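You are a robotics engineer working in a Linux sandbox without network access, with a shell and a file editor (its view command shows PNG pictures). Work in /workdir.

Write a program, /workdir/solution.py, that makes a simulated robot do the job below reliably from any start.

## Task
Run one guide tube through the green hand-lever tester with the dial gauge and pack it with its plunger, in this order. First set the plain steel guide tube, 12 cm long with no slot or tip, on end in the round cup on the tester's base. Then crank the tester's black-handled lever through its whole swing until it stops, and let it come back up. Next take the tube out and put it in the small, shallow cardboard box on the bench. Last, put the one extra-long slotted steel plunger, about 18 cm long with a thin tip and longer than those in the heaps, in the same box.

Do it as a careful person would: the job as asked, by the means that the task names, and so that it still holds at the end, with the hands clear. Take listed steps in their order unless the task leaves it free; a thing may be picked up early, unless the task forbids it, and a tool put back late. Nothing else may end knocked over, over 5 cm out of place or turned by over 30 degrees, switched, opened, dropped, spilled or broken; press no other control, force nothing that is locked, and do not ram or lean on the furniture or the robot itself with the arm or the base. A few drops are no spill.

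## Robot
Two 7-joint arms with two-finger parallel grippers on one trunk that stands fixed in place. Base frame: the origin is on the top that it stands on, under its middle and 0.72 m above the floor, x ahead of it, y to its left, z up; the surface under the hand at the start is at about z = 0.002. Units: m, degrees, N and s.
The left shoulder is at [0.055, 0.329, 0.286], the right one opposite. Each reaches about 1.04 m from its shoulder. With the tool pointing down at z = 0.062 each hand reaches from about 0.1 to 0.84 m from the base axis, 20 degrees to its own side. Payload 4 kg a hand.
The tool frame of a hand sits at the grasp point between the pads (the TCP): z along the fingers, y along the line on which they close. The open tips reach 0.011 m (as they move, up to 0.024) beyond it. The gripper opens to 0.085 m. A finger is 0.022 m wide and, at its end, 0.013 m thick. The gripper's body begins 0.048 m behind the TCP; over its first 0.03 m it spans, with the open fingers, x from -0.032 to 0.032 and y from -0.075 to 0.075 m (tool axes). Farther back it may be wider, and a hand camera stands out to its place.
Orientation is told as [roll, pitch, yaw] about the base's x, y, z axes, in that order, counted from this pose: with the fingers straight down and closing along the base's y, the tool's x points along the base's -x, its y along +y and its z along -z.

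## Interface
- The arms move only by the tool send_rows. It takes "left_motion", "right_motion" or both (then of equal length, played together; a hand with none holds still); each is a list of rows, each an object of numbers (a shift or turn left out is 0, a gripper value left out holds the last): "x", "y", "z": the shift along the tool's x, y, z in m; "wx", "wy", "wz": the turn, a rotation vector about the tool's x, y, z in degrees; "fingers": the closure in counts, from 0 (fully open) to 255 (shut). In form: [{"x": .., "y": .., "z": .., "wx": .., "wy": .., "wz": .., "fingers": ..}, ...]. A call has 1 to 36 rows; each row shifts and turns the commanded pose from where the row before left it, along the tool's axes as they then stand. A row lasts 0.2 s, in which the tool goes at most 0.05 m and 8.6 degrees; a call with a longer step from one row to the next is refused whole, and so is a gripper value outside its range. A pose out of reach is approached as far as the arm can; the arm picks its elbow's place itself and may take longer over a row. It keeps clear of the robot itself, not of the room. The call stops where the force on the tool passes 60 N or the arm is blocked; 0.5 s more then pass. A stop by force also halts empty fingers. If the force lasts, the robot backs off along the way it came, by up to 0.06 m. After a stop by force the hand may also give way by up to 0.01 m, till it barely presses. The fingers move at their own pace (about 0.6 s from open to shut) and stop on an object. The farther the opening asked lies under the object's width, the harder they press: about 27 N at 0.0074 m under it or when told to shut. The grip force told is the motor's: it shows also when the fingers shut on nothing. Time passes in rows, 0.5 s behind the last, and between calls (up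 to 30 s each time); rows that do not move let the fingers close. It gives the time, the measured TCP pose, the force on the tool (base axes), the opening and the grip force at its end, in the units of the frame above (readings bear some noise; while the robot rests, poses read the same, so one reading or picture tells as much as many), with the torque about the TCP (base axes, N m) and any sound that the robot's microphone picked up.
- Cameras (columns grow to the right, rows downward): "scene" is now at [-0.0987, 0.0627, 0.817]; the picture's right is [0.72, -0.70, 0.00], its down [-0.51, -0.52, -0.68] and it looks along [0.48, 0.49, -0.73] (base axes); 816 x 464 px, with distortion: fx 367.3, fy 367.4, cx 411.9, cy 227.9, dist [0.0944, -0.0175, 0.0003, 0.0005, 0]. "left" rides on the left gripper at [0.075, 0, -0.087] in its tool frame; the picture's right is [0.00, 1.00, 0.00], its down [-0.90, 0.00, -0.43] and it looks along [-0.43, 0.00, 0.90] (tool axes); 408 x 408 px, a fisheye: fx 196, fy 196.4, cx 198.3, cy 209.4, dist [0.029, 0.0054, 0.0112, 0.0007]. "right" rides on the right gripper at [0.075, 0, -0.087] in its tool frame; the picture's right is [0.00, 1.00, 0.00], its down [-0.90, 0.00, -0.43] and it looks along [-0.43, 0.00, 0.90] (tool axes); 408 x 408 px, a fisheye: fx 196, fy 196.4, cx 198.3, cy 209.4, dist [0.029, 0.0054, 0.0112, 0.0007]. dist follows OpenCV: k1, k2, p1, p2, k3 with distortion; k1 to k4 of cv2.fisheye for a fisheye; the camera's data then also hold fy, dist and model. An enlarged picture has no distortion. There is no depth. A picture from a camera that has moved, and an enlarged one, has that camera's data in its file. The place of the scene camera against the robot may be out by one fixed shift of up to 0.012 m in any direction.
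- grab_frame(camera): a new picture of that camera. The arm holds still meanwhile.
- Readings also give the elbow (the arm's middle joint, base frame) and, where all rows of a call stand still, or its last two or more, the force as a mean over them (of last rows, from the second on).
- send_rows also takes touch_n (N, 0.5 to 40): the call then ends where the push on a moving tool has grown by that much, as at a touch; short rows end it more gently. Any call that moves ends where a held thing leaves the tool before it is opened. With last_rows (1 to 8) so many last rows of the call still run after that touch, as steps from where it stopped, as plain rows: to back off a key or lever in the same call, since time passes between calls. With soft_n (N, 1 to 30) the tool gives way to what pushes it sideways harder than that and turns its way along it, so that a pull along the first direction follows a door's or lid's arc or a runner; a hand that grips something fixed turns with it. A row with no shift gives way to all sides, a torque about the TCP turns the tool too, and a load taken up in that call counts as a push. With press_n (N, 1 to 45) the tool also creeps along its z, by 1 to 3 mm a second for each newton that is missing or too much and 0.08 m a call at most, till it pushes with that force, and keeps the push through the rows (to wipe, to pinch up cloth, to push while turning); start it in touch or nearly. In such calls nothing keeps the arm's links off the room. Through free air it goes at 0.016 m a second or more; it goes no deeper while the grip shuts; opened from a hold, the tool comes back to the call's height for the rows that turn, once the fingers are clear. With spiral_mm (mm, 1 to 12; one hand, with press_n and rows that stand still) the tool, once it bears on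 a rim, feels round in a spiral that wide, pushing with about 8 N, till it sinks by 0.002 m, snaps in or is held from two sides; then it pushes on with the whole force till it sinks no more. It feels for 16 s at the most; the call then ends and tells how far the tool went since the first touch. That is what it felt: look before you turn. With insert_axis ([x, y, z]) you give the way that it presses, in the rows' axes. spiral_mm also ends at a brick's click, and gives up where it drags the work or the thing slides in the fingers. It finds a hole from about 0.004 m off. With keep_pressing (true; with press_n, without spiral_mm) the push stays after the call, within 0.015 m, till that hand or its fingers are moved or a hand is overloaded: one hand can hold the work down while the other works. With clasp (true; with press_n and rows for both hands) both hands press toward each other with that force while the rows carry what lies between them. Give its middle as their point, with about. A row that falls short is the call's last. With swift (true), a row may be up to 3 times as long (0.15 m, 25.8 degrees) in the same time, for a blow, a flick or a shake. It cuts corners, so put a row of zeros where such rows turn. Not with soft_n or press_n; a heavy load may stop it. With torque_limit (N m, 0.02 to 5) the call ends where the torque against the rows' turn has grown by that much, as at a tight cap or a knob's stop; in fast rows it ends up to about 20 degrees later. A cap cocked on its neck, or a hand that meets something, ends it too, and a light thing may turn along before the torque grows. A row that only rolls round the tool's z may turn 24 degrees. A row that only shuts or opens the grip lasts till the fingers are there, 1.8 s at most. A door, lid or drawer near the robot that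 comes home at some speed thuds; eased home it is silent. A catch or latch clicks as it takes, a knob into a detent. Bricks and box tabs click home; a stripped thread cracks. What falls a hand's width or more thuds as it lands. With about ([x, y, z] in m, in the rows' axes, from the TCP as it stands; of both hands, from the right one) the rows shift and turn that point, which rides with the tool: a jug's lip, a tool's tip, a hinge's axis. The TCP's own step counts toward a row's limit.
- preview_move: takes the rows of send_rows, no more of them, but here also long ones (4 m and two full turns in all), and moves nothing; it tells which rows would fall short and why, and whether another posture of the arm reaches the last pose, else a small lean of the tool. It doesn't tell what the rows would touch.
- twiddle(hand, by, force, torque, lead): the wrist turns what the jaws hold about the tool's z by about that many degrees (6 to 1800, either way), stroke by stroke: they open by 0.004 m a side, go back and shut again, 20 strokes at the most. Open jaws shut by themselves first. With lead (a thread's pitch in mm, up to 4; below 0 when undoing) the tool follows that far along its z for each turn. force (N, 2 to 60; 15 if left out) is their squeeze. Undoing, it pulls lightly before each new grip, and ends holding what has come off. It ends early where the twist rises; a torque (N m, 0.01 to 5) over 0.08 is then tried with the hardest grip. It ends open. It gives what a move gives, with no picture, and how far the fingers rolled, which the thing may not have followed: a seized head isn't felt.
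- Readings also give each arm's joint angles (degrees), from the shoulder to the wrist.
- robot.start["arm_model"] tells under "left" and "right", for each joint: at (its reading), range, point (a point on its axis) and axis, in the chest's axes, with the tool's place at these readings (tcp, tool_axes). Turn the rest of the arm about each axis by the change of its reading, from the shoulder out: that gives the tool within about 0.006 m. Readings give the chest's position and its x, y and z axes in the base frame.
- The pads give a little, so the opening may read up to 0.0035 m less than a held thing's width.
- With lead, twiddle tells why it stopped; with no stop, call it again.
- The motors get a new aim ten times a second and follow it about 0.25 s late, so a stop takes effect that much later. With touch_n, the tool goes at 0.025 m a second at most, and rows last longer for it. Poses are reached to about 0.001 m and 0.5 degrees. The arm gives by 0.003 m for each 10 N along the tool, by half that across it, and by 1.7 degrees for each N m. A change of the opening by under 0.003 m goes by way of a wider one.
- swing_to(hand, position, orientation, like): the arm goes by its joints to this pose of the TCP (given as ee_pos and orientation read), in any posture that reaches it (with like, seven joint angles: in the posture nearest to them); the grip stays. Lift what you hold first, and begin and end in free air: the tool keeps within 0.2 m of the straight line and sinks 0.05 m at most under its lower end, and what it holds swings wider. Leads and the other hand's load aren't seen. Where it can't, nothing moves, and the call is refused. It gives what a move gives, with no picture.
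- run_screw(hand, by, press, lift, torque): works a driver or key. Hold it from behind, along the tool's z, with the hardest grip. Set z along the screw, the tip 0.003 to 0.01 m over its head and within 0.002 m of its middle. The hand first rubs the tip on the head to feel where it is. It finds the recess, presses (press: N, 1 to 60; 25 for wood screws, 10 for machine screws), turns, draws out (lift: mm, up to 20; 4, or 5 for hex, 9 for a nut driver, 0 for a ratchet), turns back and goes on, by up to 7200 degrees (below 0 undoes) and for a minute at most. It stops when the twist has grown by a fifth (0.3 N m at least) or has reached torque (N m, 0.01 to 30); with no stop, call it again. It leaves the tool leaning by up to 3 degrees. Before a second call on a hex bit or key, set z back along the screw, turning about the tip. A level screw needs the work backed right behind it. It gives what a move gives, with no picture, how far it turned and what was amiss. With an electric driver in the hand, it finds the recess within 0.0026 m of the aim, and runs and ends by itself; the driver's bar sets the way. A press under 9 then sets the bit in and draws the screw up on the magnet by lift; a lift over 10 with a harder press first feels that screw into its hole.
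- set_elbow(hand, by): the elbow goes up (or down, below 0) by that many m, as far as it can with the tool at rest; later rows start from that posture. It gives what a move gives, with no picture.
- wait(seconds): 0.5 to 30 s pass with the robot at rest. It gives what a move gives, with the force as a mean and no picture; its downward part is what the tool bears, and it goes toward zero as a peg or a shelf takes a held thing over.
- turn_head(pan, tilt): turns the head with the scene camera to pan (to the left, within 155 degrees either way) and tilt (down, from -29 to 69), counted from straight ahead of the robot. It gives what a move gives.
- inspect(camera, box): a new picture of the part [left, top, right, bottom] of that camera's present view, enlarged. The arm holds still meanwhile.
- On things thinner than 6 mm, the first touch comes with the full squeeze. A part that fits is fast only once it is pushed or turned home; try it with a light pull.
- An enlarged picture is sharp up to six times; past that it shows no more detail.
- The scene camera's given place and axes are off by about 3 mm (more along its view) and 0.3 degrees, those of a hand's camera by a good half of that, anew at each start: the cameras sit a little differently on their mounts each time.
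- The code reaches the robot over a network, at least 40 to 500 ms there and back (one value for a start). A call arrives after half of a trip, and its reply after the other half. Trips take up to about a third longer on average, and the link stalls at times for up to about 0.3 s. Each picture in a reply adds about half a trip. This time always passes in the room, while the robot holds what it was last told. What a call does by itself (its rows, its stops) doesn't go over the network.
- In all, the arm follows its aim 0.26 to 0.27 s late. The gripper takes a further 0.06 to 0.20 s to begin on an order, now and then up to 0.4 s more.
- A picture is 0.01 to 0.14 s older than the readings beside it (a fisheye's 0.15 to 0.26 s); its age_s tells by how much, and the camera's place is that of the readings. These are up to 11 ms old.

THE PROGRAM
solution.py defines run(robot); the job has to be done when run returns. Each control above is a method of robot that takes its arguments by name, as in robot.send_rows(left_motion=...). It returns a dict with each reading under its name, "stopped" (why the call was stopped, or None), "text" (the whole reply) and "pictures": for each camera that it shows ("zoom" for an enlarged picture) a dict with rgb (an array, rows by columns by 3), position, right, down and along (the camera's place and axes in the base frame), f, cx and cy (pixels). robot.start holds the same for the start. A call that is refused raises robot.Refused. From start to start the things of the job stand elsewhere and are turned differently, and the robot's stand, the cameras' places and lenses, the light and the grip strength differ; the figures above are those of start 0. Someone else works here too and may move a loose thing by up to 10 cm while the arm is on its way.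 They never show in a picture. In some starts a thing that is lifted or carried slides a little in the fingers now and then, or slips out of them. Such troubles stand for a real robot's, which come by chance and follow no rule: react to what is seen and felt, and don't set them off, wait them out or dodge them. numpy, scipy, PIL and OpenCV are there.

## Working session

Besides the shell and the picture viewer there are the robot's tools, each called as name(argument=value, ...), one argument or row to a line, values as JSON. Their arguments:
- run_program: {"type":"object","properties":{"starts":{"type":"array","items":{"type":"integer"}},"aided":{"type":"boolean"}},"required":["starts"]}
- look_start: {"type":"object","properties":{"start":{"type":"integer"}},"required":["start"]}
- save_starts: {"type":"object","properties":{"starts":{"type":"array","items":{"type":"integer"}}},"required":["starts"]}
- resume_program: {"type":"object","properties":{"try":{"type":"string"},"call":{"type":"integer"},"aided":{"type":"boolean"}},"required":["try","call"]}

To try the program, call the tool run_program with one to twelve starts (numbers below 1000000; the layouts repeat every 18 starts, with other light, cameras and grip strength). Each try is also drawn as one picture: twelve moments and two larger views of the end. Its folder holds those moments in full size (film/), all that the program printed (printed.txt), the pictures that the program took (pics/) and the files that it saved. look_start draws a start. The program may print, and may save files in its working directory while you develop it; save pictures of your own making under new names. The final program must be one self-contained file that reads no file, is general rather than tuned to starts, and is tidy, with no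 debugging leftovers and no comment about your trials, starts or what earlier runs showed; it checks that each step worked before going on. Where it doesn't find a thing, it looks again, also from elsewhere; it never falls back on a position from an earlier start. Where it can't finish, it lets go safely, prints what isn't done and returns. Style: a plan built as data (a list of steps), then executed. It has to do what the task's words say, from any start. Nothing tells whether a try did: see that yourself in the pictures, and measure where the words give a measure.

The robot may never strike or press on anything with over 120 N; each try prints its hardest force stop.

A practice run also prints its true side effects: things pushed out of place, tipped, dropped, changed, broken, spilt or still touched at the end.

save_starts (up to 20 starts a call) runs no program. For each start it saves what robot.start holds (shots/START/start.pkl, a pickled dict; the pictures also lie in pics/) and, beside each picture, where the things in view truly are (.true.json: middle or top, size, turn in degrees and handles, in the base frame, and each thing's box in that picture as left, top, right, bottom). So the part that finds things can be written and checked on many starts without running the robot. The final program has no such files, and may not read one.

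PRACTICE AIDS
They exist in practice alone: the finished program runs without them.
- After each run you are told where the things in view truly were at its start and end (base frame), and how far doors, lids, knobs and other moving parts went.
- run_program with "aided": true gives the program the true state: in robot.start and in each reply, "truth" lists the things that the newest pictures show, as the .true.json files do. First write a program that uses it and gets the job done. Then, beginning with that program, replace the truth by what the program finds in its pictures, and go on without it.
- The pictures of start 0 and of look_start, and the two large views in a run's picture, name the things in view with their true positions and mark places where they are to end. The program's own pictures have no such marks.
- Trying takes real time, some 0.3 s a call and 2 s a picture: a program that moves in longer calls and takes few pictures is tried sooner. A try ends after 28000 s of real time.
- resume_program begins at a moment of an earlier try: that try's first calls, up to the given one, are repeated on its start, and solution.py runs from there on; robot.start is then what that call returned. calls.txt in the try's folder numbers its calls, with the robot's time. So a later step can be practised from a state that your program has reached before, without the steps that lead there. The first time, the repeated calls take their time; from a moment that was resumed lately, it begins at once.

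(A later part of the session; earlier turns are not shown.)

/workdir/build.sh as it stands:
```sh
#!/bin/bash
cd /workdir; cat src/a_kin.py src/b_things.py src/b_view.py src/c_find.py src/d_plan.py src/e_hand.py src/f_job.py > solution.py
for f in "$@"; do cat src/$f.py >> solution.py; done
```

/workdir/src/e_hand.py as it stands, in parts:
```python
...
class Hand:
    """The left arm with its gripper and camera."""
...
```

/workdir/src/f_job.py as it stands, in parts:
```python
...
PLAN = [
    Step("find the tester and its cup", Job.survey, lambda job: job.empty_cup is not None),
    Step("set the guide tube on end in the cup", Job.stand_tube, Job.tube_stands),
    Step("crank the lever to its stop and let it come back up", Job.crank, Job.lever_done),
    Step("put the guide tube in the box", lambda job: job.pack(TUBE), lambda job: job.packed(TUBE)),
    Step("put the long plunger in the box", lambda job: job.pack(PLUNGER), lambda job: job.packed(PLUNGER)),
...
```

run_program(
  starts=[300,301,302,303,304,305,306,307,308,309,310,311],
)

```text
start 300: the program ran to its end; ended at 326 s after 127 calls; force stops 0; side effects: none; picture: runs/021_start300/film.png
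truly, at the start (base frame, m): guide tube middle [0.291, 0.26, 0.007], turned 90.0 degrees; tester's cup top [0.31, 0.585, 0.039], turned 90.0 degrees; tester lever middle [0.253, 0.627, 0.445], turned to -0.0 degrees (shut 0.0, open 80.0); pack box top [0.614, 0.38, 0.004], turned 63.0 degrees; long plunger middle [0.18, 0.293, 0.01], turned -90.0 degrees; tester ram middle [0.31, 0.585, 0.334], slid to -0.0 (shut 0.0, open 0.06); slotted plunger middle [0.341, -0.283, 0.029], turned -85.0 degrees; small striker middle [0.404, -0.325, 0.025], turned -49.0 degrees; slotted plunger middle [0.343, -0.376, 0.019], turned 73.0 degrees; small striker middle [0.469, -0.422, 0.042], turned -109.0 degrees; slotted plunger middle [0.289, -0.245, 0.023], turned 93.0 degrees; slotted plunger middle [0.338, -0.272, 0.014], turned -3.0 degrees; small striker middle [0.406, -0.341, 0.008], turned -119.0 degrees; thin tube middle [0.351, -0.331, 0.008], turned 72.0 degrees; slotted plunger middle [0.331, -0.423, 0.011], turned -55.0 degrees; slotted plunger middle [0.333, -0.291, 0.011], turned -98.0 degrees
truly, at the end (base frame, m): guide tube middle [0.633, 0.404, 0.011], turned -173.0 degrees; tester's cup top [0.31, 0.585, 0.039], turned 90.0 degrees; tester lever middle [0.253, 0.627, 0.445], turned to -0.0 degrees (shut 0.0, open 80.0); pack box top [0.613, 0.379, 0.004], turned 65.0 degrees; long plunger middle [0.617, 0.379, 0.014], turned -180.0 degrees; small packing box middle [0.613, 0.379, 0.025], turned 65.0 degrees; oily rag middle [0.59, 0.568, 0.001]; punch plunger middle [0.554, 0.153, 0.014], slid to -0.0 (shut 0.0, open 0.018); spring punch middle [0.628, 0.151, 0.014], turned 89.0 degrees; punch plunger middle [0.569, 0.121, 0.014], slid to -0.0 (shut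 0.0, open 0.018); spring punch middle [0.643, 0.123, 0.014], turned 91.0 degrees; punch plunger middle [0.559, 0.09, 0.014], slid to -0.0 (shut 0.0, open 0.018); spring punch middle [0.632, 0.094, 0.014], turned 93.0 degrees; slotted plunger middle [0.341, -0.283, 0.029], turned -85.0 degrees; small striker middle [0.404, -0.325, 0.025], turned -49.0 degrees; tester platen middle [0.31, 0.585, 0.041], slid to -0.0 (shut 0.0, open 0.006)
truly, parts that move: tester lever turns from 0 (shut) to 80 (open) degrees: -0 at the start, -0 to 80 on the way, -0 at the end; tester ram slides from 0 (shut) to 60 (open) mm: -0 at the start, -0 to -0 on the way, -0 at the end; tester platen slides from 0 (shut) to 6 (open) mm: -0 at the start, -0 to 0.2 on the way, -0 at the end; punch plunger slides from 0 (shut) to 18 (open) mm: -0 at the start, -0 to -0 on the way, -0 at the end; spring coils slides from 0 (shut) to 14 (open) mm: 0 at the start, 0 to 0 on the way, 0 at the end
Done: find the tester and its cup
Done: set the guide tube on end in the cup
Done: crank the lever to its stop and let it come back up
Done: put the guide tube in the box
Done: put the long plunger in the box
Done: see that the guide tube is still in the box

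start 301: the program ran to its end; ended at 308 s after 124 calls; force stops 0; side effects: none; picture: runs/021_start301/film.png
truly, at the start (base frame, m): guide tube middle [0.341, 0.26, 0.007], turned 90.0 degrees; tester's cup top [0.36, 0.585, 0.039], turned 90.0 degrees; tester lever middle [0.303, 0.627, 0.445], turned to -0.0 degrees (shut 0.0, open 80.0); pack box top [0.625, 0.356, 0.004], turned -140.0 degrees; long plunger middle [0.23, 0.293, 0.01], turned -90.0 degrees; tester ram middle [0.36, 0.585, 0.334], slid to -0.0 (shut 0.0, open 0.06); slotted plunger middle [0.391, -0.283, 0.029], turned -85.0 degrees; slotted plunger middle [0.393, -0.376, 0.019], turned 73.0 degrees; slotted plunger middle [0.339, -0.245, 0.023], turned 93.0 degrees; small striker middle [0.454, -0.325, 0.025], turned -49.0 degrees; slotted plunger middle [0.383, -0.291, 0.011], turned -98.0 degrees; slotted plunger middle [0.346, -0.324, 0.011], turned -19.0 degrees; thin tube middle [0.401, -0.331, 0.008], turned 72.0 degrees; slotted plunger middle [0.388, -0.272, 0.014], turned -3.0 degrees; slotted plunger middle [0.298, -0.353, 0.011], turned 135.0 degrees; slotted plunger middle [0.381, -0.423, 0.011], turned -55.0 degrees
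truly, at the end (base frame, m): guide tube middle [0.656, 0.365, 0.011], turned 163.0 degrees; tester's cup top [0.36, 0.585, 0.039], turned 90.0 degrees; tester lever middle [0.303, 0.627, 0.445], turned to -0.0 degrees (shut 0.0, open 80.0); pack box top [0.625, 0.355, 0.004], turned -139.0 degrees; long plunger middle [0.627, 0.355, 0.014], turned 162.0 degrees; small packing box middle [0.625, 0.355, 0.025], turned -139.0 degrees; punch plunger middle [0.604, 0.153, 0.014], slid to -0.0 (shut 0.0, open 0.018); spring punch middle [0.678, 0.151, 0.014], turned 89.0 degrees; oily rag middle [0.64, 0.568, 0.001]; punch plunger middle [0.619, 0.121, 0.014], slid to -0.0 (shut 0.0, open 0.018); spring punch middle [0.693, 0.123, 0.014], turned 91.0 degrees; punch plunger middle [0.609, 0.09, 0.014], slid to -0.0 (shut 0.0, open 0.018); spring punch middle [0.682, 0.094, 0.014], turned 93.0 degrees; tester platen middle [0.36, 0.585, 0.041], slid to -0.0 (shut 0.0, open 0.006); slotted plunger middle [0.391, -0.283, 0.029], turned -85.0 degrees; slotted plunger middle [0.393, -0.376, 0.019], turned 73.0 degrees
truly, parts that move: tester lever turns from 0 (shut) to 80 (open) degrees: -0 at the start, -0 to 80 on the way, -0 at the end; tester ram slides from 0 (shut) to 60 (open) mm: -0 at the start, -0 to -0 on the way, 0 at the end; tester platen slides from 0 (shut) to 6 (open) mm: -0 at the start, -0 to 0.2 on the way, -0 at the end; punch plunger slides from 0 (shut) to 18 (open) mm: -0 at the start, -0 to -0 on the way, -0 at the end
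Done: find the tester and its cup
Done: set the guide tube on end in the cup
Done: crank the lever to its stop and let it come back up
Done: put the guide tube in the box
Done: put the long plunger in the box
Done: see that the guide tube is still in the box

start 302: the program ran to its end; ended at 336 s after 124 calls; force stops 0; side effects: none; picture: runs/021_start302/film.png
truly, at the start (base frame, m): guide tube middle [0.291, 0.31, 0.007], turned 90.0 degrees; tester's cup top [0.31, 0.635, 0.039], turned 90.0 degrees; pack box top [0.615, 0.446, 0.004], turned 54.0 degrees; long plunger middle [0.18, 0.343, 0.01], turned -90.0 degrees; tester ram middle [0.31, 0.635, 0.334], slid to -0.0 (shut 0.0, open 0.06); small striker middle [0.469, -0.372, 0.042], turned -109.0 degrees; small striker middle [0.404, -0.275, 0.025], turned -49.0 degrees; slotted plunger middle [0.359, -0.445, 0.04], turned 60.0 degrees; slotted plunger middle [0.341, -0.233, 0.029], turned -85.0 degrees; slotted plunger middle [0.343, -0.326, 0.019], turned 73.0 degrees; slotted plunger middle [0.331, -0.373, 0.011], turned -55.0 degrees; wide chrome muzzle middle [0.359, -0.512, 0.053], turned 156.0 degrees; small striker middle [0.406, -0.291, 0.008], turned -119.0 degrees; thin tube middle [0.351, -0.281, 0.008], turned 72.0 degrees; slotted plunger middle [0.455, -0.454, 0.027], turned -155.0 degrees; slotted plunger middle [0.338, -0.222, 0.014], turned -3.0 degrees
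truly, at the end (base frame, m): guide tube middle [0.608, 0.415, 0.011], turned -70.0 degrees; tester's cup top [0.31, 0.635, 0.039], turned 90.0 degrees; tester lever middle [0.253, 0.677, 0.445], turned to -0.0 degrees (shut 0.0, open 80.0); pack box top [0.614, 0.446, 0.004], turned 54.0 degrees; long plunger middle [0.613, 0.451, 0.014], turned -55.0 degrees; small packing box middle [0.614, 0.446, 0.025], turned 54.0 degrees; oily rag middle [0.59, 0.618, 0.001]; punch plunger middle [0.554, 0.203, 0.014], slid to -0.0 (shut 0.0, open 0.018); spring punch middle [0.628, 0.201, 0.014], turned 89.0 degrees; punch plunger middle [0.569, 0.171, 0.014], slid to -0.0 (shut 0.0, open 0.018); spring punch middle [0.643, 0.173, 0.014], turned 91.0 degrees; tester platen middle [0.31, 0.635, 0.041], slid to -0.0 (shut 0.0, open 0.006); punch plunger middle [0.559, 0.14, 0.014], slid to -0.0 (shut 0.0, open 0.018); small striker middle [0.469, -0.372, 0.042], turned -109.0 degrees; spring punch middle [0.632, 0.144, 0.014], turned 93.0 degrees; small striker middle [0.404, -0.275, 0.025], turned -49.0 degrees
truly, parts that move: tester ram slides from 0 (shut) to 60 (open) mm: -0 at the start, -0 to 58 on the way, 0 at the end; tester platen slides from 0 (shut) to 6 (open) mm: -0 at the start, -0 to 0.2 on the way, -0 at the end; punch plunger slides from 0 (shut) to 18 (open) mm: -0 at the start, -0 to -0 on the way, -0 at the end; tester lever turns from 0 (shut) to 80 (open) degrees: -0 at the start, -0 to 80 on the way, -0 at the end
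Done: find the tester and its cup
Done: set the guide tube on end in the cup
Done: crank the lever to its stop and let it come back up
Done: put the guide tube in the box
Done: put the long plunger in the box
Done: see that the guide tube is still in the box

start 303: the program ran to its end; ended at 301 s after 124 calls; force stops 0; side effects: none; picture: runs/021_start303/film.png
truly, at the start (base frame, m): guide tube middle [0.341, 0.26, 0.007], turned 90.0 degrees; tester's cup top [0.36, 0.585, 0.039], turned 90.0 degrees; tester lever middle [0.303, 0.627, 0.445], turned to -0.0 degrees (shut 0.0, open 80.0); pack box top [0.663, 0.316, 0.004], turned 57.0 degrees; long plunger middle [0.23, 0.293, 0.01], turned -90.0 degrees; tester ram middle [0.36, 0.585, 0.334], slid to -0.0 (shut 0.0, open 0.06); slotted plunger middle [0.391, -0.283, 0.029], turned -85.0 degrees; slotted plunger middle [0.393, -0.376, 0.019], turned 73.0 degrees; slotted plunger middle [0.339, -0.245, 0.023], turned 93.0 degrees; small striker middle [0.454, -0.325, 0.025], turned -49.0 degrees; slotted plunger middle [0.383, -0.291, 0.011], turned -98.0 degrees; slotted plunger middle [0.346, -0.324, 0.011], turned -19.0 degrees; thin tube middle [0.401, -0.331, 0.008], turned 72.0 degrees; slotted plunger middle [0.388, -0.272, 0.014], turned -3.0 degrees; slotted plunger middle [0.298, -0.353, 0.011], turned 135.0 degrees; slotted plunger middle [0.381, -0.423, 0.011], turned -55.0 degrees
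truly, at the end (base frame, m): guide tube middle [0.689, 0.336, 0.011], turned -179.0 degrees; tester's cup top [0.36, 0.585, 0.039], turned 90.0 degrees; tester lever middle [0.303, 0.627, 0.445], turned to -0.0 degrees (shut 0.0, open 80.0); pack box top [0.664, 0.315, 0.004], turned 58.0 degrees; long plunger middle [0.662, 0.316, 0.014], turned 173.0 degrees; small packing box middle [0.664, 0.315, 0.025], turned 58.0 degrees; spring punch middle [0.678, 0.151, 0.014], turned 89.0 degrees; punch plunger middle [0.604, 0.153, 0.014], slid to -0.0 (shut 0.0, open 0.018); spring punch middle [0.693, 0.123, 0.014], turned 91.0 degrees; punch plunger middle [0.619, 0.121, 0.014], slid to -0.0 (shut 0.0, open 0.018); spring punch middle [0.682, 0.094, 0.014], turned 93.0 degrees; punch plunger middle [0.609, 0.09, 0.014], slid to -0.0 (shut 0.0, open 0.018); clear bag middle [0.668, 0.011, 0.011]; spring punch middle [0.572, 0.013, 0.014], turned 92.0 degrees; thin tube middle [0.617, -0.028, 0.011], turned 58.0 degrees; oily rag middle [0.64, 0.568, 0.001]
truly, parts that move: tester lever turns from 0 (shut) to 80 (open) degrees: -0 at the start, -0 to 80 on the way, -0 at the end; tester ram slides from 0 (shut) to 60 (open) mm: -0 at the start, -0 to -0 on the way, -0 at the end; tester platen slides from 0 (shut) to 6 (open) mm: -0 at the start, -0 to 0.2 on the way, -0 at the end; punch plunger slides from 0 (shut) to 18 (open) mm: -0 at the start, -0 to -0 on the way, -0 at the end
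Done: find the tester and its cup
Done: set the guide tube on end in the cup
Done: crank the lever to its stop and let it come back up
Done: put the guide tube in the box
Done: put the long plunger in the box
Done: see that the guide tube is still in the box

start 304: the program ran to its end; ended at 336 s after 124 calls; force stops 0; side effects: none; picture: runs/021_start304/film.png
truly, at the start (base frame, m): guide tube middle [0.291, 0.26, 0.007], turned 90.0 degrees; tester's cup top [0.31, 0.585, 0.039], turned 90.0 degrees; pack box top [0.618, 0.265, 0.004], turned 170.0 degrees; long plunger middle [0.18, 0.293, 0.01], turned -90.0 degrees; tester ram middle [0.31, 0.585, 0.334], slid to -0.0 (shut 0.0, open 0.06); slotted plunger middle [0.341, -0.283, 0.029], turned -85.0 degrees; small striker middle [0.404, -0.325, 0.025], turned -49.0 degrees; slotted plunger middle [0.343, -0.376, 0.019], turned 73.0 degrees; small striker middle [0.469, -0.422, 0.042], turned -109.0 degrees; slotted plunger middle [0.289, -0.245, 0.023], turned 93.0 degrees; slotted plunger middle [0.338, -0.272, 0.014], turned -3.0 degrees; small striker middle [0.406, -0.341, 0.008], turned -119.0 degrees; thin tube middle [0.351, -0.331, 0.008], turned 72.0 degrees; slotted plunger middle [0.331, -0.423, 0.011], turned -55.0 degrees; slotted plunger middle [0.333, -0.291, 0.011], turned -98.0 degrees; slotted plunger middle [0.428, -0.195, 0.028], turned 156.0 degrees
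truly, at the end (base frame, m): guide tube middle [0.586, 0.278, 0.011], turned -67.0 degrees; tester's cup top [0.31, 0.585, 0.039], turned 90.0 degrees; tester lever middle [0.253, 0.627, 0.445], turned to -0.0 degrees (shut 0.0, open 80.0); pack box top [0.618, 0.263, 0.004], turned 171.0 degrees; long plunger middle [0.616, 0.258, 0.015], turned 108.0 degrees; small packing box middle [0.618, 0.263, 0.025], turned 171.0 degrees; punch plunger middle [0.554, 0.153, 0.014], slid to -0.0 (shut 0.0, open 0.018); spring punch middle [0.628, 0.151, 0.014], turned 89.0 degrees; punch plunger middle [0.569, 0.121, 0.014], slid to -0.0 (shut 0.0, open 0.018); spring punch middle [0.643, 0.123, 0.014], turned 91.0 degrees; punch plunger middle [0.559, 0.09, 0.014], slid to -0.0 (shut 0.0, open 0.018); spring punch middle [0.632, 0.094, 0.014], turned 93.0 degrees; spring punch middle [0.522, 0.013, 0.014], turned 92.0 degrees; clear bag middle [0.618, 0.011, 0.011]; slotted plunger middle [0.41, 0.047, 0.026], turned 80.0 degrees; slotted plunger middle [0.405, 0.058, 0.011], turned 73.0 degrees
truly, parts that move: tester ram slides from 0 (shut) to 60 (open) mm: -0 at the start, -0 to 58 on the way, 0 at the end; tester platen slides from 0 (shut) to 6 (open) mm: -0 at the start, -0 to 0.2 on the way, -0 at the end; punch plunger slides from 0 (shut) to 18 (open) mm: -0 at the start, -0 to -0 on the way, -0 at the end; tester lever turns from 0 (shut) to 80 (open) degrees: -0 at the start, -0 to 80 on the way, -0 at the end
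Done: find the tester and its cup
Done: set the guide tube on end in the cup
Done: crank the lever to its stop and let it come back up
Done: put the guide tube in the box
Done: put the long plunger in the box
Done: see that the guide tube is still in the box

start 305: the program ran to its end; ended at 320 s after 124 calls; force stops 0; side effects: none; picture: runs/021_start305/film.png
truly, at the start (base frame, m): guide tube middle [0.291, 0.26, 0.007], turned 90.0 degrees; tester's cup top [0.31, 0.585, 0.039], turned 90.0 degrees; tester lever middle [0.253, 0.627, 0.445], turned to -0.0 degrees (shut 0.0, open 80.0); pack box top [0.634, 0.342, 0.004], turned 83.0 degrees; long plunger middle [0.18, 0.293, 0.01], turned -90.0 degrees; tester ram middle [0.31, 0.585, 0.334], slid to -0.0 (shut 0.0, open 0.06); slotted plunger middle [0.341, -0.283, 0.029], turned -85.0 degrees; small striker middle [0.404, -0.325, 0.025], turned -49.0 degrees; slotted plunger middle [0.343, -0.376, 0.019], turned 73.0 degrees; small striker middle [0.469, -0.422, 0.042], turned -109.0 degrees; slotted plunger middle [0.289, -0.245, 0.023], turned 93.0 degrees; slotted plunger middle [0.338, -0.272, 0.014], turned -3.0 degrees; small striker middle [0.406, -0.341, 0.008], turned -119.0 degrees; thin tube middle [0.351, -0.331, 0.008], turned 72.0 degrees; slotted plunger middle [0.331, -0.423, 0.011], turned -55.0 degrees; slotted plunger middle [0.333, -0.291, 0.011], turned -98.0 degrees
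truly, at the end (base frame, m): guide tube middle [0.624, 0.378, 0.011], turned 140.0 degrees; tester's cup top [0.31, 0.585, 0.039], turned 90.0 degrees; tester lever middle [0.253, 0.627, 0.445], turned to -0.0 degrees (shut 0.0, open 80.0); pack box top [0.635, 0.342, 0.004], turned 83.0 degrees; long plunger middle [0.636, 0.342, 0.014], turned -45.0 degrees; small packing box middle [0.635, 0.342, 0.025], turned 83.0 degrees; punch plunger middle [0.554, 0.153, 0.014], slid to -0.0 (shut 0.0, open 0.018); spring punch middle [0.628, 0.151, 0.014], turned 89.0 degrees; punch plunger middle [0.569, 0.121, 0.014], slid to -0.0 (shut 0.0, open 0.018); spring punch middle [0.643, 0.123, 0.014], turned 91.0 degrees; oily rag middle [0.59, 0.568, 0.001]; spring punch middle [0.632, 0.094, 0.014], turned 93.0 degrees; punch plunger middle [0.559, 0.09, 0.014], slid to -0.0 (shut 0.0, open 0.018); slotted plunger middle [0.341, -0.283, 0.029], turned -85.0 degrees; small striker middle [0.404, -0.325, 0.025], turned -49.0 degrees; slotted plunger middle [0.343, -0.376, 0.019], turned 73.0 degrees
truly, parts that move: tester lever turns from 0 (shut) to 80 (open) degrees: -0 at the start, -0 to 80 on the way, -0 at the end; tester ram slides from 0 (shut) to 60 (open) mm: -0 at the start, -0 to 58 on the way, 0 at the end; tester platen slides from 0 (shut) to 6 (open) mm: -0 at the start, -0 to 0.2 on the way, -0 at the end; punch plunger slides from 0 (shut) to 18 (open) mm: -0 at the start, -0 to -0 on the way, -0 at the end
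Done: find the tester and its cup
Done: set the guide tube on end in the cup
Done: crank the lever to its stop and let it come back up
Done: put the guide tube in the box
Done: put the long plunger in the box
Done: see that the guide tube is still in the box

start 306: the program ran to its end; ended at 352 s after 140 calls; force stops 0; side effects: none; picture: runs/021_start306/film.png
truly, at the start (base frame, m): guide tube middle [0.291, 0.21, 0.007], turned 90.0 degrees; tester's cup top [0.31, 0.535, 0.039], turned 90.0 degrees; tester lever middle [0.253, 0.577, 0.445], turned to -0.0 degrees (shut 0.0, open 80.0); pack box top [0.559, 0.35, 0.004], turned -112.0 degrees; long plunger middle [0.18, 0.243, 0.01], turned -90.0 degrees; tester ram middle [0.31, 0.535, 0.334], slid to -0.0 (shut 0.0, open 0.06); slotted plunger middle [0.341, -0.333, 0.029], turned -85.0 degrees; slotted plunger middle [0.289, -0.295, 0.023], turned 93.0 degrees; slotted plunger middle [0.428, -0.245, 0.028], turned 156.0 degrees; slotted plunger middle [0.393, -0.258, 0.022], turned 70.0 degrees; slotted plunger middle [0.338, -0.322, 0.014], turned -3.0 degrees; small striker middle [0.404, -0.375, 0.025], turned -49.0 degrees; slotted plunger middle [0.355, -0.264, 0.017], turned 59.0 degrees; slotted plunger middle [0.431, -0.169, 0.038], turned 73.0 degrees; slotted plunger middle [0.333, -0.341, 0.011], turned -98.0 degrees; slotted plunger middle [0.438, -0.289, 0.011], turned 11.0 degrees
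truly, at the end (base frame, m): guide tube middle [0.555, 0.384, 0.011], turned 122.0 degrees; tester's cup top [0.31, 0.535, 0.039], turned 90.0 degrees; tester lever middle [0.253, 0.577, 0.445], turned to -0.0 degrees (shut 0.0, open 80.0); pack box top [0.557, 0.351, 0.004], turned -112.0 degrees; long plunger middle [0.557, 0.35, 0.014], turned -52.0 degrees; small packing box middle [0.557, 0.351, 0.025], turned -112.0 degrees; oily rag middle [0.59, 0.518, 0.001]; punch plunger middle [0.554, 0.103, 0.014], slid to -0.0 (shut 0.0, open 0.018); spring punch middle [0.628, 0.101, 0.014], turned 89.0 degrees; punch plunger middle [0.569, 0.071, 0.014], slid to -0.0 (shut 0.0, open 0.018); tester platen middle [0.31, 0.535, 0.041], slid to -0.0 (shut 0.0, open 0.006); spring punch middle [0.643, 0.073, 0.014], turned 91.0 degrees; punch plunger middle [0.559, 0.04, 0.014], slid to -0.0 (shut 0.0, open 0.018); slotted plunger middle [0.341, -0.333, 0.029], turned -85.0 degrees; spring punch middle [0.632, 0.044, 0.014], turned 93.0 degrees; slotted plunger middle [0.289, -0.295, 0.023], turned 93.0 degrees
truly, parts that move: tester lever turns from 0 (shut) to 80 (open) degrees: -0 at the start, -0 to 80 on the way, -0 at the end; tester ram slides from 0 (shut) to 60 (open) mm: -0 at the start, -0 to -0 on the way, -0 at the end; tester platen slides from 0 (shut) to 6 (open) mm: -0 at the start, -0 to 0.2 on the way, -0 at the end; punch plunger slides from 0 (shut) to 18 (open) mm: -0 at the start, -0 to -0 on the way, -0 at the end
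Done: find the tester and its cup
Done: set the guide tube on end in the cup
Done: crank the lever to its stop and let it come back up
Done: put the guide tube in the box
Done: put the long plunger in the box
Done: see that the guide tube is still in the box

start 307: the program ran to its end; ended at 350 s after 125 calls; force stops 0; side effects: none; picture: runs/021_start307/film.png
truly, at the start (base frame, m): guide tube middle [0.341, 0.31, 0.007], turned 90.0 degrees; tester's cup top [0.36, 0.635, 0.039], turned 90.0 degrees; tester lever middle [0.303, 0.677, 0.445], turned to -0.0 degrees (shut 0.0, open 80.0); pack box top [0.654, 0.417, 0.004], turned -88.0 degrees; long plunger middle [0.23, 0.343, 0.01], turned -90.0 degrees; tester ram middle [0.36, 0.635, 0.334], slid to -0.0 (shut 0.0, open 0.06); slotted plunger middle [0.393, -0.326, 0.019], turned 73.0 degrees; slotted plunger middle [0.391, -0.233, 0.029], turned -85.0 degrees; slotted plunger middle [0.409, -0.445, 0.04], turned 60.0 degrees; slotted plunger middle [0.381, -0.373, 0.011], turned -55.0 degrees; small striker middle [0.454, -0.275, 0.025], turned -49.0 degrees; wide chrome muzzle middle [0.409, -0.512, 0.053], turned 156.0 degrees; slotted plunger middle [0.298, -0.303, 0.011], turned 135.0 degrees; thin tube middle [0.401, -0.281, 0.008], turned 72.0 degrees; small striker middle [0.299, -0.369, 0.008], turned -94.0 degrees; small striker middle [0.519, -0.372, 0.042], turned -109.0 degrees
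truly, at the end (base frame, m): guide tube middle [0.642, 0.447, 0.011], turned 148.0 degrees; tester's cup top [0.36, 0.635, 0.039], turned 90.0 degrees; tester lever middle [0.303, 0.677, 0.445], turned to -0.0 degrees (shut 0.0, open 80.0); pack box top [0.652, 0.417, 0.004], turned -89.0 degrees; long plunger middle [0.65, 0.416, 0.014], turned -26.0 degrees; small packing box middle [0.652, 0.417, 0.025], turned -89.0 degrees; oily rag middle [0.64, 0.618, 0.001]; punch plunger middle [0.604, 0.203, 0.014], slid to -0.0 (shut 0.0, open 0.018); spring punch middle [0.678, 0.201, 0.014], turned 89.0 degrees; punch plunger middle [0.619, 0.171, 0.014], slid to -0.0 (shut 0.0, open 0.018); spring punch middle [0.693, 0.173, 0.014], turned 91.0 degrees; punch plunger middle [0.609, 0.14, 0.014], slid to -0.0 (shut 0.0, open 0.018); spring punch middle [0.682, 0.144, 0.014], turned 93.0 degrees; tester platen middle [0.36, 0.635, 0.041], slid to -0.0 (shut 0.0, open 0.006); slotted plunger middle [0.393, -0.326, 0.019], turned 73.0 degrees; slotted plunger middle [0.391, -0.233, 0.029], turned -85.0 degrees
truly, parts that move: tester lever turns from 0 (shut) to 80 (open) degrees: -0 at the start, -0 to 80 on the way, -0 at the end; tester ram slides from 0 (shut) to 60 (open) mm: -0 at the start, -0 to 58 on the way, 0 at the end; tester platen slides from 0 (shut) to 6 (open) mm: -0 at the start, -0 to 0.2 on the way, -0 at the end; punch plunger slides from 0 (shut) to 18 (open) mm: -0 at the start, -0 to -0 on the way, -0 at the end
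Done: find the tester and its cup
Done: set the guide tube on end in the cup
Done: crank the lever to its stop and let it come back up
Done: put the guide tube in the box
Done: put the long plunger in the box
Done: see that the guide tube is still in the box

start 308: the program ran to its end; ended at 357 s after 139 calls; force stops 0; side effects: none; picture: runs/021_start308/film.png
truly, at the start (base frame, m): guide tube middle [0.291, 0.31, 0.007], turned 90.0 degrees; tester's cup top [0.31, 0.635, 0.039], turned 90.0 degrees; pack box top [0.572, 0.452, 0.004], turned -163.0 degrees; long plunger middle [0.18, 0.343, 0.01], turned -90.0 degrees; tester ram middle [0.31, 0.635, 0.334], slid to -0.0 (shut 0.0, open 0.06); small striker middle [0.469, -0.372, 0.042], turned -109.0 degrees; small striker middle [0.404, -0.275, 0.025], turned -49.0 degrees; slotted plunger middle [0.359, -0.445, 0.04], turned 60.0 degrees; slotted plunger middle [0.341, -0.233, 0.029], turned -85.0 degrees; slotted plunger middle [0.343, -0.326, 0.019], turned 73.0 degrees; slotted plunger middle [0.331, -0.373, 0.011], turned -55.0 degrees; wide chrome muzzle middle [0.359, -0.512, 0.053], turned 156.0 degrees; small striker middle [0.406, -0.291, 0.008], turned -119.0 degrees; thin tube middle [0.351, -0.281, 0.008], turned 72.0 degrees; slotted plunger middle [0.455, -0.454, 0.027], turned -155.0 degrees; slotted plunger middle [0.338, -0.222, 0.014], turned -3.0 degrees
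truly, at the end (base frame, m): guide tube middle [0.537, 0.46, 0.011], turned -35.0 degrees; tester's cup top [0.31, 0.635, 0.039], turned 90.0 degrees; tester lever middle [0.253, 0.677, 0.445], turned to -0.0 degrees (shut 0.0, open 80.0); pack box top [0.573, 0.458, 0.004], turned -160.0 degrees; long plunger middle [0.571, 0.457, 0.015], turned -42.0 degrees; small packing box middle [0.573, 0.458, 0.025], turned -160.0 degrees; oily rag middle [0.59, 0.618, 0.001]; tester ram middle [0.31, 0.635, 0.334], slid to 0.0 (shut 0.0, open 0.06); punch plunger middle [0.554, 0.203, 0.014], slid to -0.0 (shut 0.0, open 0.018); spring punch middle [0.628, 0.201, 0.014], turned 89.0 degrees; tester platen middle [0.31, 0.635, 0.041], slid to -0.0 (shut 0.0, open 0.006); small striker middle [0.469, -0.372, 0.042], turned -109.0 degrees; small striker middle [0.404, -0.275, 0.025], turned -49.0 degrees; slotted plunger middle [0.359, -0.445, 0.04], turned 60.0 degrees; slotted plunger middle [0.341, -0.233, 0.029], turned -85.0 degrees; slotted plunger middle [0.343, -0.326, 0.019], turned 73.0 degrees
truly, parts that move: tester ram slides from 0 (shut) to 60 (open) mm: -0 at the start, -0 to 58 on the way, 0 at the end; tester platen slides from 0 (shut) to 6 (open) mm: -0 at the start, -0 to 0.2 on the way, -0 at the end; punch plunger slides from 0 (shut) to 18 (open) mm: -0 at the start, -0 to -0 on the way, -0 at the end; tester lever turns from 0 (shut) to 80 (open) degrees: -0 at the start, -0 to 80 on the way, -0 at the end
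Done: find the tester and its cup
Done: set the guide tube on end in the cup
Done: crank the lever to its stop and let it come back up
Done: put the guide tube in the box
Done: put the long plunger in the box
Done: see that the guide tube is still in the box

start 309: the program ran to its end; ended at 309 s after 125 calls; force stops 0; side effects: none; picture: runs/021_start309/film.png
truly, at the start (base frame, m): guide tube middle [0.291, 0.26, 0.007], turned 90.0 degrees; tester's cup top [0.31, 0.585, 0.039], turned 90.0 degrees; tester lever middle [0.253, 0.627, 0.445], turned to -0.0 degrees (shut 0.0, open 80.0); pack box top [0.611, 0.28, 0.004], turned -17.0 degrees; long plunger middle [0.18, 0.293, 0.01], turned -90.0 degrees; tester ram middle [0.31, 0.585, 0.334], slid to -0.0 (shut 0.0, open 0.06); slotted plunger middle [0.341, -0.283, 0.029], turned -85.0 degrees; small striker middle [0.404, -0.325, 0.025], turned -49.0 degrees; slotted plunger middle [0.343, -0.376, 0.019], turned 73.0 degrees; small striker middle [0.469, -0.422, 0.042], turned -109.0 degrees; slotted plunger middle [0.289, -0.245, 0.023], turned 93.0 degrees; slotted plunger middle [0.338, -0.272, 0.014], turned -3.0 degrees; small striker middle [0.406, -0.341, 0.008], turned -119.0 degrees; thin tube middle [0.351, -0.331, 0.008], turned 72.0 degrees; slotted plunger middle [0.331, -0.423, 0.011], turned -55.0 degrees; slotted plunger middle [0.333, -0.291, 0.011], turned -98.0 degrees
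truly, at the end (base frame, m): guide tube middle [0.584, 0.303, 0.011], turned -74.0 degrees; tester's cup top [0.31, 0.585, 0.039], turned 90.0 degrees; tester lever middle [0.253, 0.627, 0.445], turned to -0.0 degrees (shut 0.0, open 80.0); pack box top [0.611, 0.278, 0.004], turned -17.0 degrees; long plunger middle [0.613, 0.273, 0.015], turned 101.0 degrees; small packing box middle [0.611, 0.278, 0.025], turned -17.0 degrees; punch plunger middle [0.554, 0.153, 0.014], slid to -0.0 (shut 0.0, open 0.018); spring punch middle [0.628, 0.151, 0.014], turned 89.0 degrees; punch plunger middle [0.569, 0.121, 0.014], slid to -0.0 (shut 0.0, open 0.018); spring punch middle [0.643, 0.123, 0.014], turned 91.0 degrees; punch plunger middle [0.559, 0.09, 0.014], slid to -0.0 (shut 0.0, open 0.018); spring punch middle [0.632, 0.094, 0.014], turned 93.0 degrees; spring punch middle [0.522, 0.013, 0.014], turned 92.0 degrees; clear bag middle [0.618, 0.011, 0.011]; slotted plunger middle [0.41, 0.047, 0.026], turned 80.0 degrees; slotted plunger middle [0.405, 0.058, 0.011], turned 73.0 degrees
truly, parts that move: tester lever turns from 0 (shut) to 80 (open) degrees: -0 at the start, -0 to 80 on the way, -0 at the end; tester ram slides from 0 (shut) to 60 (open) mm: -0 at the start, -0 to -0 on the way, -0 at the end; tester platen slides from 0 (shut) to 6 (open) mm: -0 at the start, -0 to 0.2 on the way, -0 at the end; punch plunger slides from 0 (shut) to 18 (open) mm: -0 at the start, -0 to -0 on the way, -0 at the end
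Done: find the tester and its cup
Done: set the guide tube on end in the cup
Done: crank the lever to its stop and let it come back up
Done: put the guide tube in the box
Done: put the long plunger in the box
Done: see that the guide tube is still in the box

start 310: the program ran to its end; ended at 340 s after 124 calls; force stops 0; side effects: none; picture: runs/021_start310/film.png
truly, at the start (base frame, m): guide tube middle [0.341, 0.21, 0.007], turned 90.0 degrees; tester's cup top [0.36, 0.535, 0.039], turned 90.0 degrees; tester lever middle [0.303, 0.577, 0.445], turned to -0.0 degrees (shut 0.0, open 80.0); pack box top [0.667, 0.327, 0.004], turned -61.0 degrees; long plunger middle [0.23, 0.243, 0.01], turned -90.0 degrees; tester ram middle [0.36, 0.535, 0.334], slid to -0.0 (shut 0.0, open 0.06); slotted plunger middle [0.391, -0.333, 0.029], turned -85.0 degrees; slotted plunger middle [0.339, -0.295, 0.023], turned 93.0 degrees; slotted plunger middle [0.291, -0.266, 0.024], turned 178.0 degrees; slotted plunger middle [0.443, -0.258, 0.022], turned 70.0 degrees; slotted plunger middle [0.388, -0.322, 0.014], turned -3.0 degrees; slotted plunger middle [0.383, -0.341, 0.011], turned -98.0 degrees; slotted plunger middle [0.357, -0.308, 0.011], turned 93.0 degrees; slotted plunger middle [0.393, -0.426, 0.019], turned 73.0 degrees; slotted plunger middle [0.405, -0.264, 0.017], turned 59.0 degrees; slotted plunger middle [0.342, -0.25, 0.027], turned 75.0 degrees
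truly, at the end (base frame, m): guide tube middle [0.666, 0.361, 0.011], turned 62.0 degrees; tester's cup top [0.36, 0.535, 0.039], turned 90.0 degrees; tester lever middle [0.303, 0.577, 0.445], turned to -0.0 degrees (shut 0.0, open 80.0); pack box top [0.667, 0.326, 0.004], turned -61.0 degrees; long plunger middle [0.668, 0.321, 0.014], turned -141.0 degrees; small packing box middle [0.667, 0.326, 0.025], turned -61.0 degrees; oily rag middle [0.64, 0.518, 0.001]; punch plunger middle [0.604, 0.103, 0.014], slid to -0.0 (shut 0.0, open 0.018); spring punch middle [0.678, 0.101, 0.014], turned 89.0 degrees; punch plunger middle [0.619, 0.071, 0.014], slid to -0.0 (shut 0.0, open 0.018); spring punch middle [0.693, 0.073, 0.014], turned 91.0 degrees; slotted plunger middle [0.391, -0.333, 0.029], turned -85.0 degrees; slotted plunger middle [0.339, -0.295, 0.023], turned 93.0 degrees; punch plunger middle [0.609, 0.04, 0.014], slid to -0.0 (shut 0.0, open 0.018); spring punch middle [0.682, 0.044, 0.014], turned 93.0 degrees; tester platen middle [0.36, 0.535, 0.041], slid to -0.0 (shut 0.0, open 0.006)
truly, parts that move: tester lever turns from 0 (shut) to 80 (open) degrees: -0 at the start, -0 to 80 on the way, -0 at the end; tester ram slides from 0 (shut) to 60 (open) mm: -0 at the start, -0 to 58 on the way, 0 at the end; tester platen slides from 0 (shut) to 6 (open) mm: -0 at the start, -0 to 0.2 on the way, -0 at the end; punch plunger slides from 0 (shut) to 18 (open) mm: -0 at the start, -0 to -0 on the way, -0 at the end
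Done: find the tester and its cup
Done: set the guide tube on end in the cup
Done: crank the lever to its stop and let it come back up
Done: put the guide tube in the box
Done: put the long plunger in the box
Done: see that the guide tube is still in the box

start 311: the program ran to its end; ended at 314 s after 123 calls; force stops 0; side effects: none; picture: runs/021_start311/film.png
truly, at the start (base frame, m): guide tube middle [0.341, 0.26, 0.007], turned 90.0 degrees; tester's cup top [0.36, 0.585, 0.039], turned 90.0 degrees; pack box top [0.654, 0.314, 0.004], turned -9.0 degrees; long plunger middle [0.23, 0.293, 0.01], turned -90.0 degrees; tester ram middle [0.36, 0.585, 0.334], slid to -0.0 (shut 0.0, open 0.06); slotted plunger middle [0.391, -0.283, 0.029], turned -85.0 degrees; slotted plunger middle [0.393, -0.376, 0.019], turned 73.0 degrees; slotted plunger middle [0.339, -0.245, 0.023], turned 93.0 degrees; small striker middle [0.454, -0.325, 0.025], turned -49.0 degrees; slotted plunger middle [0.383, -0.291, 0.011], turned -98.0 degrees; slotted plunger middle [0.346, -0.324, 0.011], turned -19.0 degrees; thin tube middle [0.401, -0.331, 0.008], turned 72.0 degrees; slotted plunger middle [0.388, -0.272, 0.014], turned -3.0 degrees; slotted plunger middle [0.298, -0.353, 0.011], turned 135.0 degrees; slotted plunger middle [0.381, -0.423, 0.011], turned -55.0 degrees; small striker middle [0.456, -0.341, 0.008], turned -119.0 degrees
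truly, at the end (base frame, m): guide tube middle [0.624, 0.33, 0.011], turned -66.0 degrees; tester's cup top [0.36, 0.585, 0.039], turned 90.0 degrees; tester lever middle [0.303, 0.627, 0.445], turned to -0.0 degrees (shut 0.0, open 80.0); pack box top [0.653, 0.314, 0.004], turned -9.0 degrees; long plunger middle [0.655, 0.314, 0.014], turned 28.0 degrees; small packing box middle [0.653, 0.314, 0.025], turned -9.0 degrees; punch plunger middle [0.604, 0.153, 0.014], slid to -0.0 (shut 0.0, open 0.018); spring punch middle [0.678, 0.151, 0.014], turned 89.0 degrees; punch plunger middle [0.619, 0.121, 0.014], slid to -0.0 (shut 0.0, open 0.018); spring punch middle [0.693, 0.123, 0.014], turned 91.0 degrees; punch plunger middle [0.609, 0.09, 0.014], slid to -0.0 (shut 0.0, open 0.018); spring punch middle [0.682, 0.094, 0.014], turned 93.0 degrees; spring punch middle [0.572, 0.013, 0.014], turned 92.0 degrees; oily rag middle [0.64, 0.568, 0.001]; clear bag middle [0.668, 0.011, 0.011]; slotted plunger middle [0.46, 0.047, 0.026], turned 80.0 degrees
truly, parts that move: tester ram slides from 0 (shut) to 60 (open) mm: -0 at the start, -0 to 58 on the way, 0 at the end; tester platen slides from 0 (shut) to 6 (open) mm: -0 at the start, -0 to 0.2 on the way, -0 at the end; punch plunger slides from 0 (shut) to 18 (open) mm: -0 at the start, -0 to -0 on the way, -0 at the end; tester lever turns from 0 (shut) to 80 (open) degrees: -0 at the start, -0 to 80 on the way, -0 at the end
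Done: find the tester and its cup
Done: set the guide tube on end in the cup
Done: crank the lever to its stop and let it come back up
Done: put the guide tube in the box
Done: put the long plunger in the box
Done: see that the guide tube is still in the box
```

View /workdir/runs/021_start300/film.png

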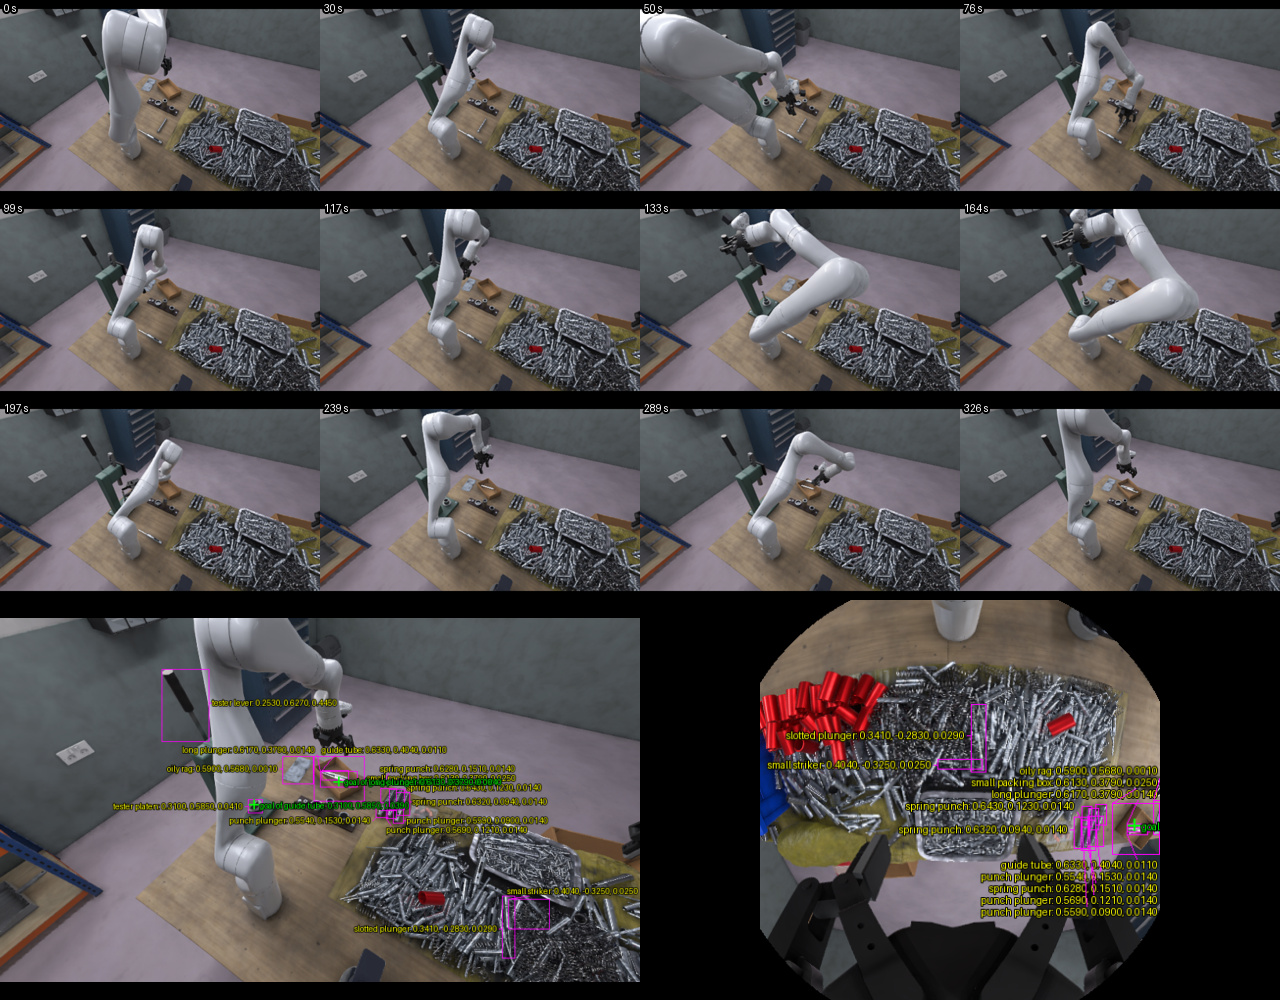

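```bash
cd /workdir && ls runs/021_start300/film; sed -n 40,75p runs/021_start300/calls.txt | cut -c1-160
```

```text
00_0s.png
01_30s.png
02_50s.png
03_76s.png
04_99s.png
05_117s.png
06_133s.png
07_164s.png
08_197s.png
09_239s.png
10_289s.png
11_326s.png
40 108.5 s send_rows
41 108.7 s inspect
42 111.3 s swing_to
43 112.2 s send_rows
44 112.3 s inspect
45 117.3 s swing_to
46 120.6 s swing_to
47 124.2 s swing_to
48 126.8 s swing_to
49 127.9 s send_rows
50 128.1 s inspect
51 133.2 s send_rows
52 134.5 s send_rows
53 140.2 s send_rows
54 142.7 s send_rows
55 145.2 s send_rows
56 147.7 s send_rows
57 150.2 s send_rows
58 155.9 s send_rows
59 159.3 s send_rows
60 161.6 s send_rows
61 164.0 s send_rows
62 164.2 s inspect
63 169.3 s swing_to
64 172.3 s swing_to
65 175.9 s swing_to
66 176.9 s send_rows
67 177.1 s grab_frame
68 180.4 s swing_to
69 182.5 s swing_to
70 183.4 s send_rows
71 183.6 s inspect
72 186.2 s swing_to
73 187.1 s send_rows
74 187.2 s inspect
75 190.1 s swing_to
```

```bash
cd /workdir && cat > src/z_ram.py <<'E'
_play = Hand.play
def play(self, corners, step, touch=None):
    r = _play(self, corners, step, touch)
    if step == 0.001 or (step == 0.003 and touch is None):
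        for cam in ("scene", "left", "right"):
            rep = self.robot.grab_frame(camera=cam)
            Image.fromarray(rep["pictures"][cam]["rgb"]).save("ram_%s_%d.png" % (cam, len(PICS)))
            log("#### RAM", cam, [(t["name"], t["now"]) for t in rep["truth"] if t["name"] in ("tester ram", "tester lever")])
    return r
Hand.play = play
del PLAN[3:]
E
./build.sh z_log z_ram
```

```text
(no output)
```

run_program(
  starts=[300],
  aided=true,
)

```text
start 300: the program ran to its end; ended at 167 s after 77 calls; force stops 0; side effects: none; picture: runs/022_start300/film.png
truly, at the start (base frame, m): guide tube middle [0.291, 0.26, 0.007], turned 90.0 degrees; tester's cup top [0.31, 0.585, 0.039], turned 90.0 degrees; tester lever middle [0.253, 0.627, 0.445], turned to -0.0 degrees (shut 0.0, open 80.0); pack box top [0.614, 0.38, 0.004], turned 63.0 degrees; long plunger middle [0.18, 0.293, 0.01], turned -90.0 degrees; tester ram middle [0.31, 0.585, 0.334], slid to -0.0 (shut 0.0, open 0.06); slotted plunger middle [0.341, -0.283, 0.029], turned -85.0 degrees; small striker middle [0.404, -0.325, 0.025], turned -49.0 degrees; slotted plunger middle [0.343, -0.376, 0.019], turned 73.0 degrees; small striker middle [0.469, -0.422, 0.042], turned -109.0 degrees; slotted plunger middle [0.289, -0.245, 0.023], turned 93.0 degrees; slotted plunger middle [0.338, -0.272, 0.014], turned -3.0 degrees; small striker middle [0.406, -0.341, 0.008], turned -119.0 degrees; thin tube middle [0.351, -0.331, 0.008], turned 72.0 degrees; slotted plunger middle [0.331, -0.423, 0.011], turned -55.0 degrees; slotted plunger middle [0.333, -0.291, 0.011], turned -98.0 degrees
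truly, at the end (base frame, m): guide tube middle [0.309, 0.586, 0.098], turned -60.0 degrees; tester's cup top [0.31, 0.585, 0.039], turned 90.0 degrees; tester lever middle [0.253, 0.627, 0.445], turned to -0.0 degrees (shut 0.0, open 80.0); pack box top [0.614, 0.38, 0.004], turned 63.0 degrees; long plunger middle [0.18, 0.293, 0.01], turned -90.0 degrees; tester ram middle [0.31, 0.585, 0.334], slid to 0.0 (shut 0.0, open 0.06); slotted plunger middle [0.341, -0.283, 0.029], turned -85.0 degrees; small striker middle [0.404, -0.325, 0.025], turned -49.0 degrees; slotted plunger middle [0.343, -0.376, 0.019], turned 73.0 degrees; small striker middle [0.469, -0.422, 0.042], turned -109.0 degrees; slotted plunger middle [0.289, -0.245, 0.023], turned 93.0 degrees; slotted plunger middle [0.338, -0.272, 0.014], turned -3.0 degrees; small striker middle [0.406, -0.341, 0.008], turned -119.0 degrees; thin tube middle [0.351, -0.331, 0.008], turned 72.0 degrees; slotted plunger middle [0.331, -0.423, 0.011], turned -55.0 degrees; slotted plunger middle [0.333, -0.291, 0.011], turned -98.0 degrees
truly, parts that move: tester lever turns from 0 (shut) to 80 (open) degrees: -0 at the start, -0 to 80 on the way, -0 at the end; tester ram slides from 0 (shut) to 60 (open) mm: -0 at the start, -0 to 58 on the way, 0 at the end; tester platen slides from 0 (shut) to 6 (open) mm: -0 at the start, -0 to 0.2 on the way, 0.1 at the end; punch plunger slides from 0 (shut) to 18 (open) mm: -0 at the start, -0 to -0 on the way, -0 at the end
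Done: find the tester and its cup
Done: set the guide tube on end in the cup
Done: crank the lever to its stop and let it come back up
```

```bash
cd /workdir && ./build.sh && md5sum solution.py; grep "RAM" runs/022_start300/log.txt; ls runs/022_start300
```

```text
b3b94c592f73561429eef038892b96ac  solution.py
#### RAM scene [('tester lever', 78.4), ('tester ram', 0.0569)]
#### RAM left [('tester lever', 78.4), ('tester ram', 0.0569)]
#### RAM right [('tester lever', 78.4), ('tester ram', 0.0568)]
#### RAM scene [('tester lever', 79.9), ('tester ram', 0.0579)]
#### RAM left [('tester lever', 79.9), ('tester ram', 0.058)]
#### RAM right [('tester lever', 79.9), ('tester ram', 0.058)]
#### RAM scene [('tester lever', 80.0), ('tester ram', 0.058)]
#### RAM left [('tester lever', 80.0), ('tester ram', 0.058)]
#### RAM right [('tester lever', 80.0), ('tester ram', 0.058)]
#### RAM scene [('tester lever', 80.0), ('tester ram', 0.058)]
#### RAM left [('tester lever', 80.0), ('tester ram', 0.058)]
#### RAM right [('tester lever', 80.0), ('tester ram', 0.058)]
#### RAM scene [('tester lever', 0.3), ('tester ram', 0.0002)]
#### RAM left [('tester lever', 0.3), ('tester ram', 0.0002)]
#### RAM right [('tester lever', 0.3), ('tester ram', 0.0002)]
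calls.txt
film
film.png
log.txt
pics
printed.txt
ram_left_14.png
ram_left_17.png
ram_left_20.png
ram_left_23.png
ram_left_26.png
ram_right_15.png
ram_right_18.png
ram_right_21.png
ram_right_24.png
ram_right_27.png
ram_scene_13.png
ram_scene_16.png
ram_scene_19.png
ram_scene_22.png
ram_scene_25.png
solution.py
```

```bash
cd /workdir && rm src/z_ram.py && cmp solution.py old/final_a.py && echo final
```

```text
final
```

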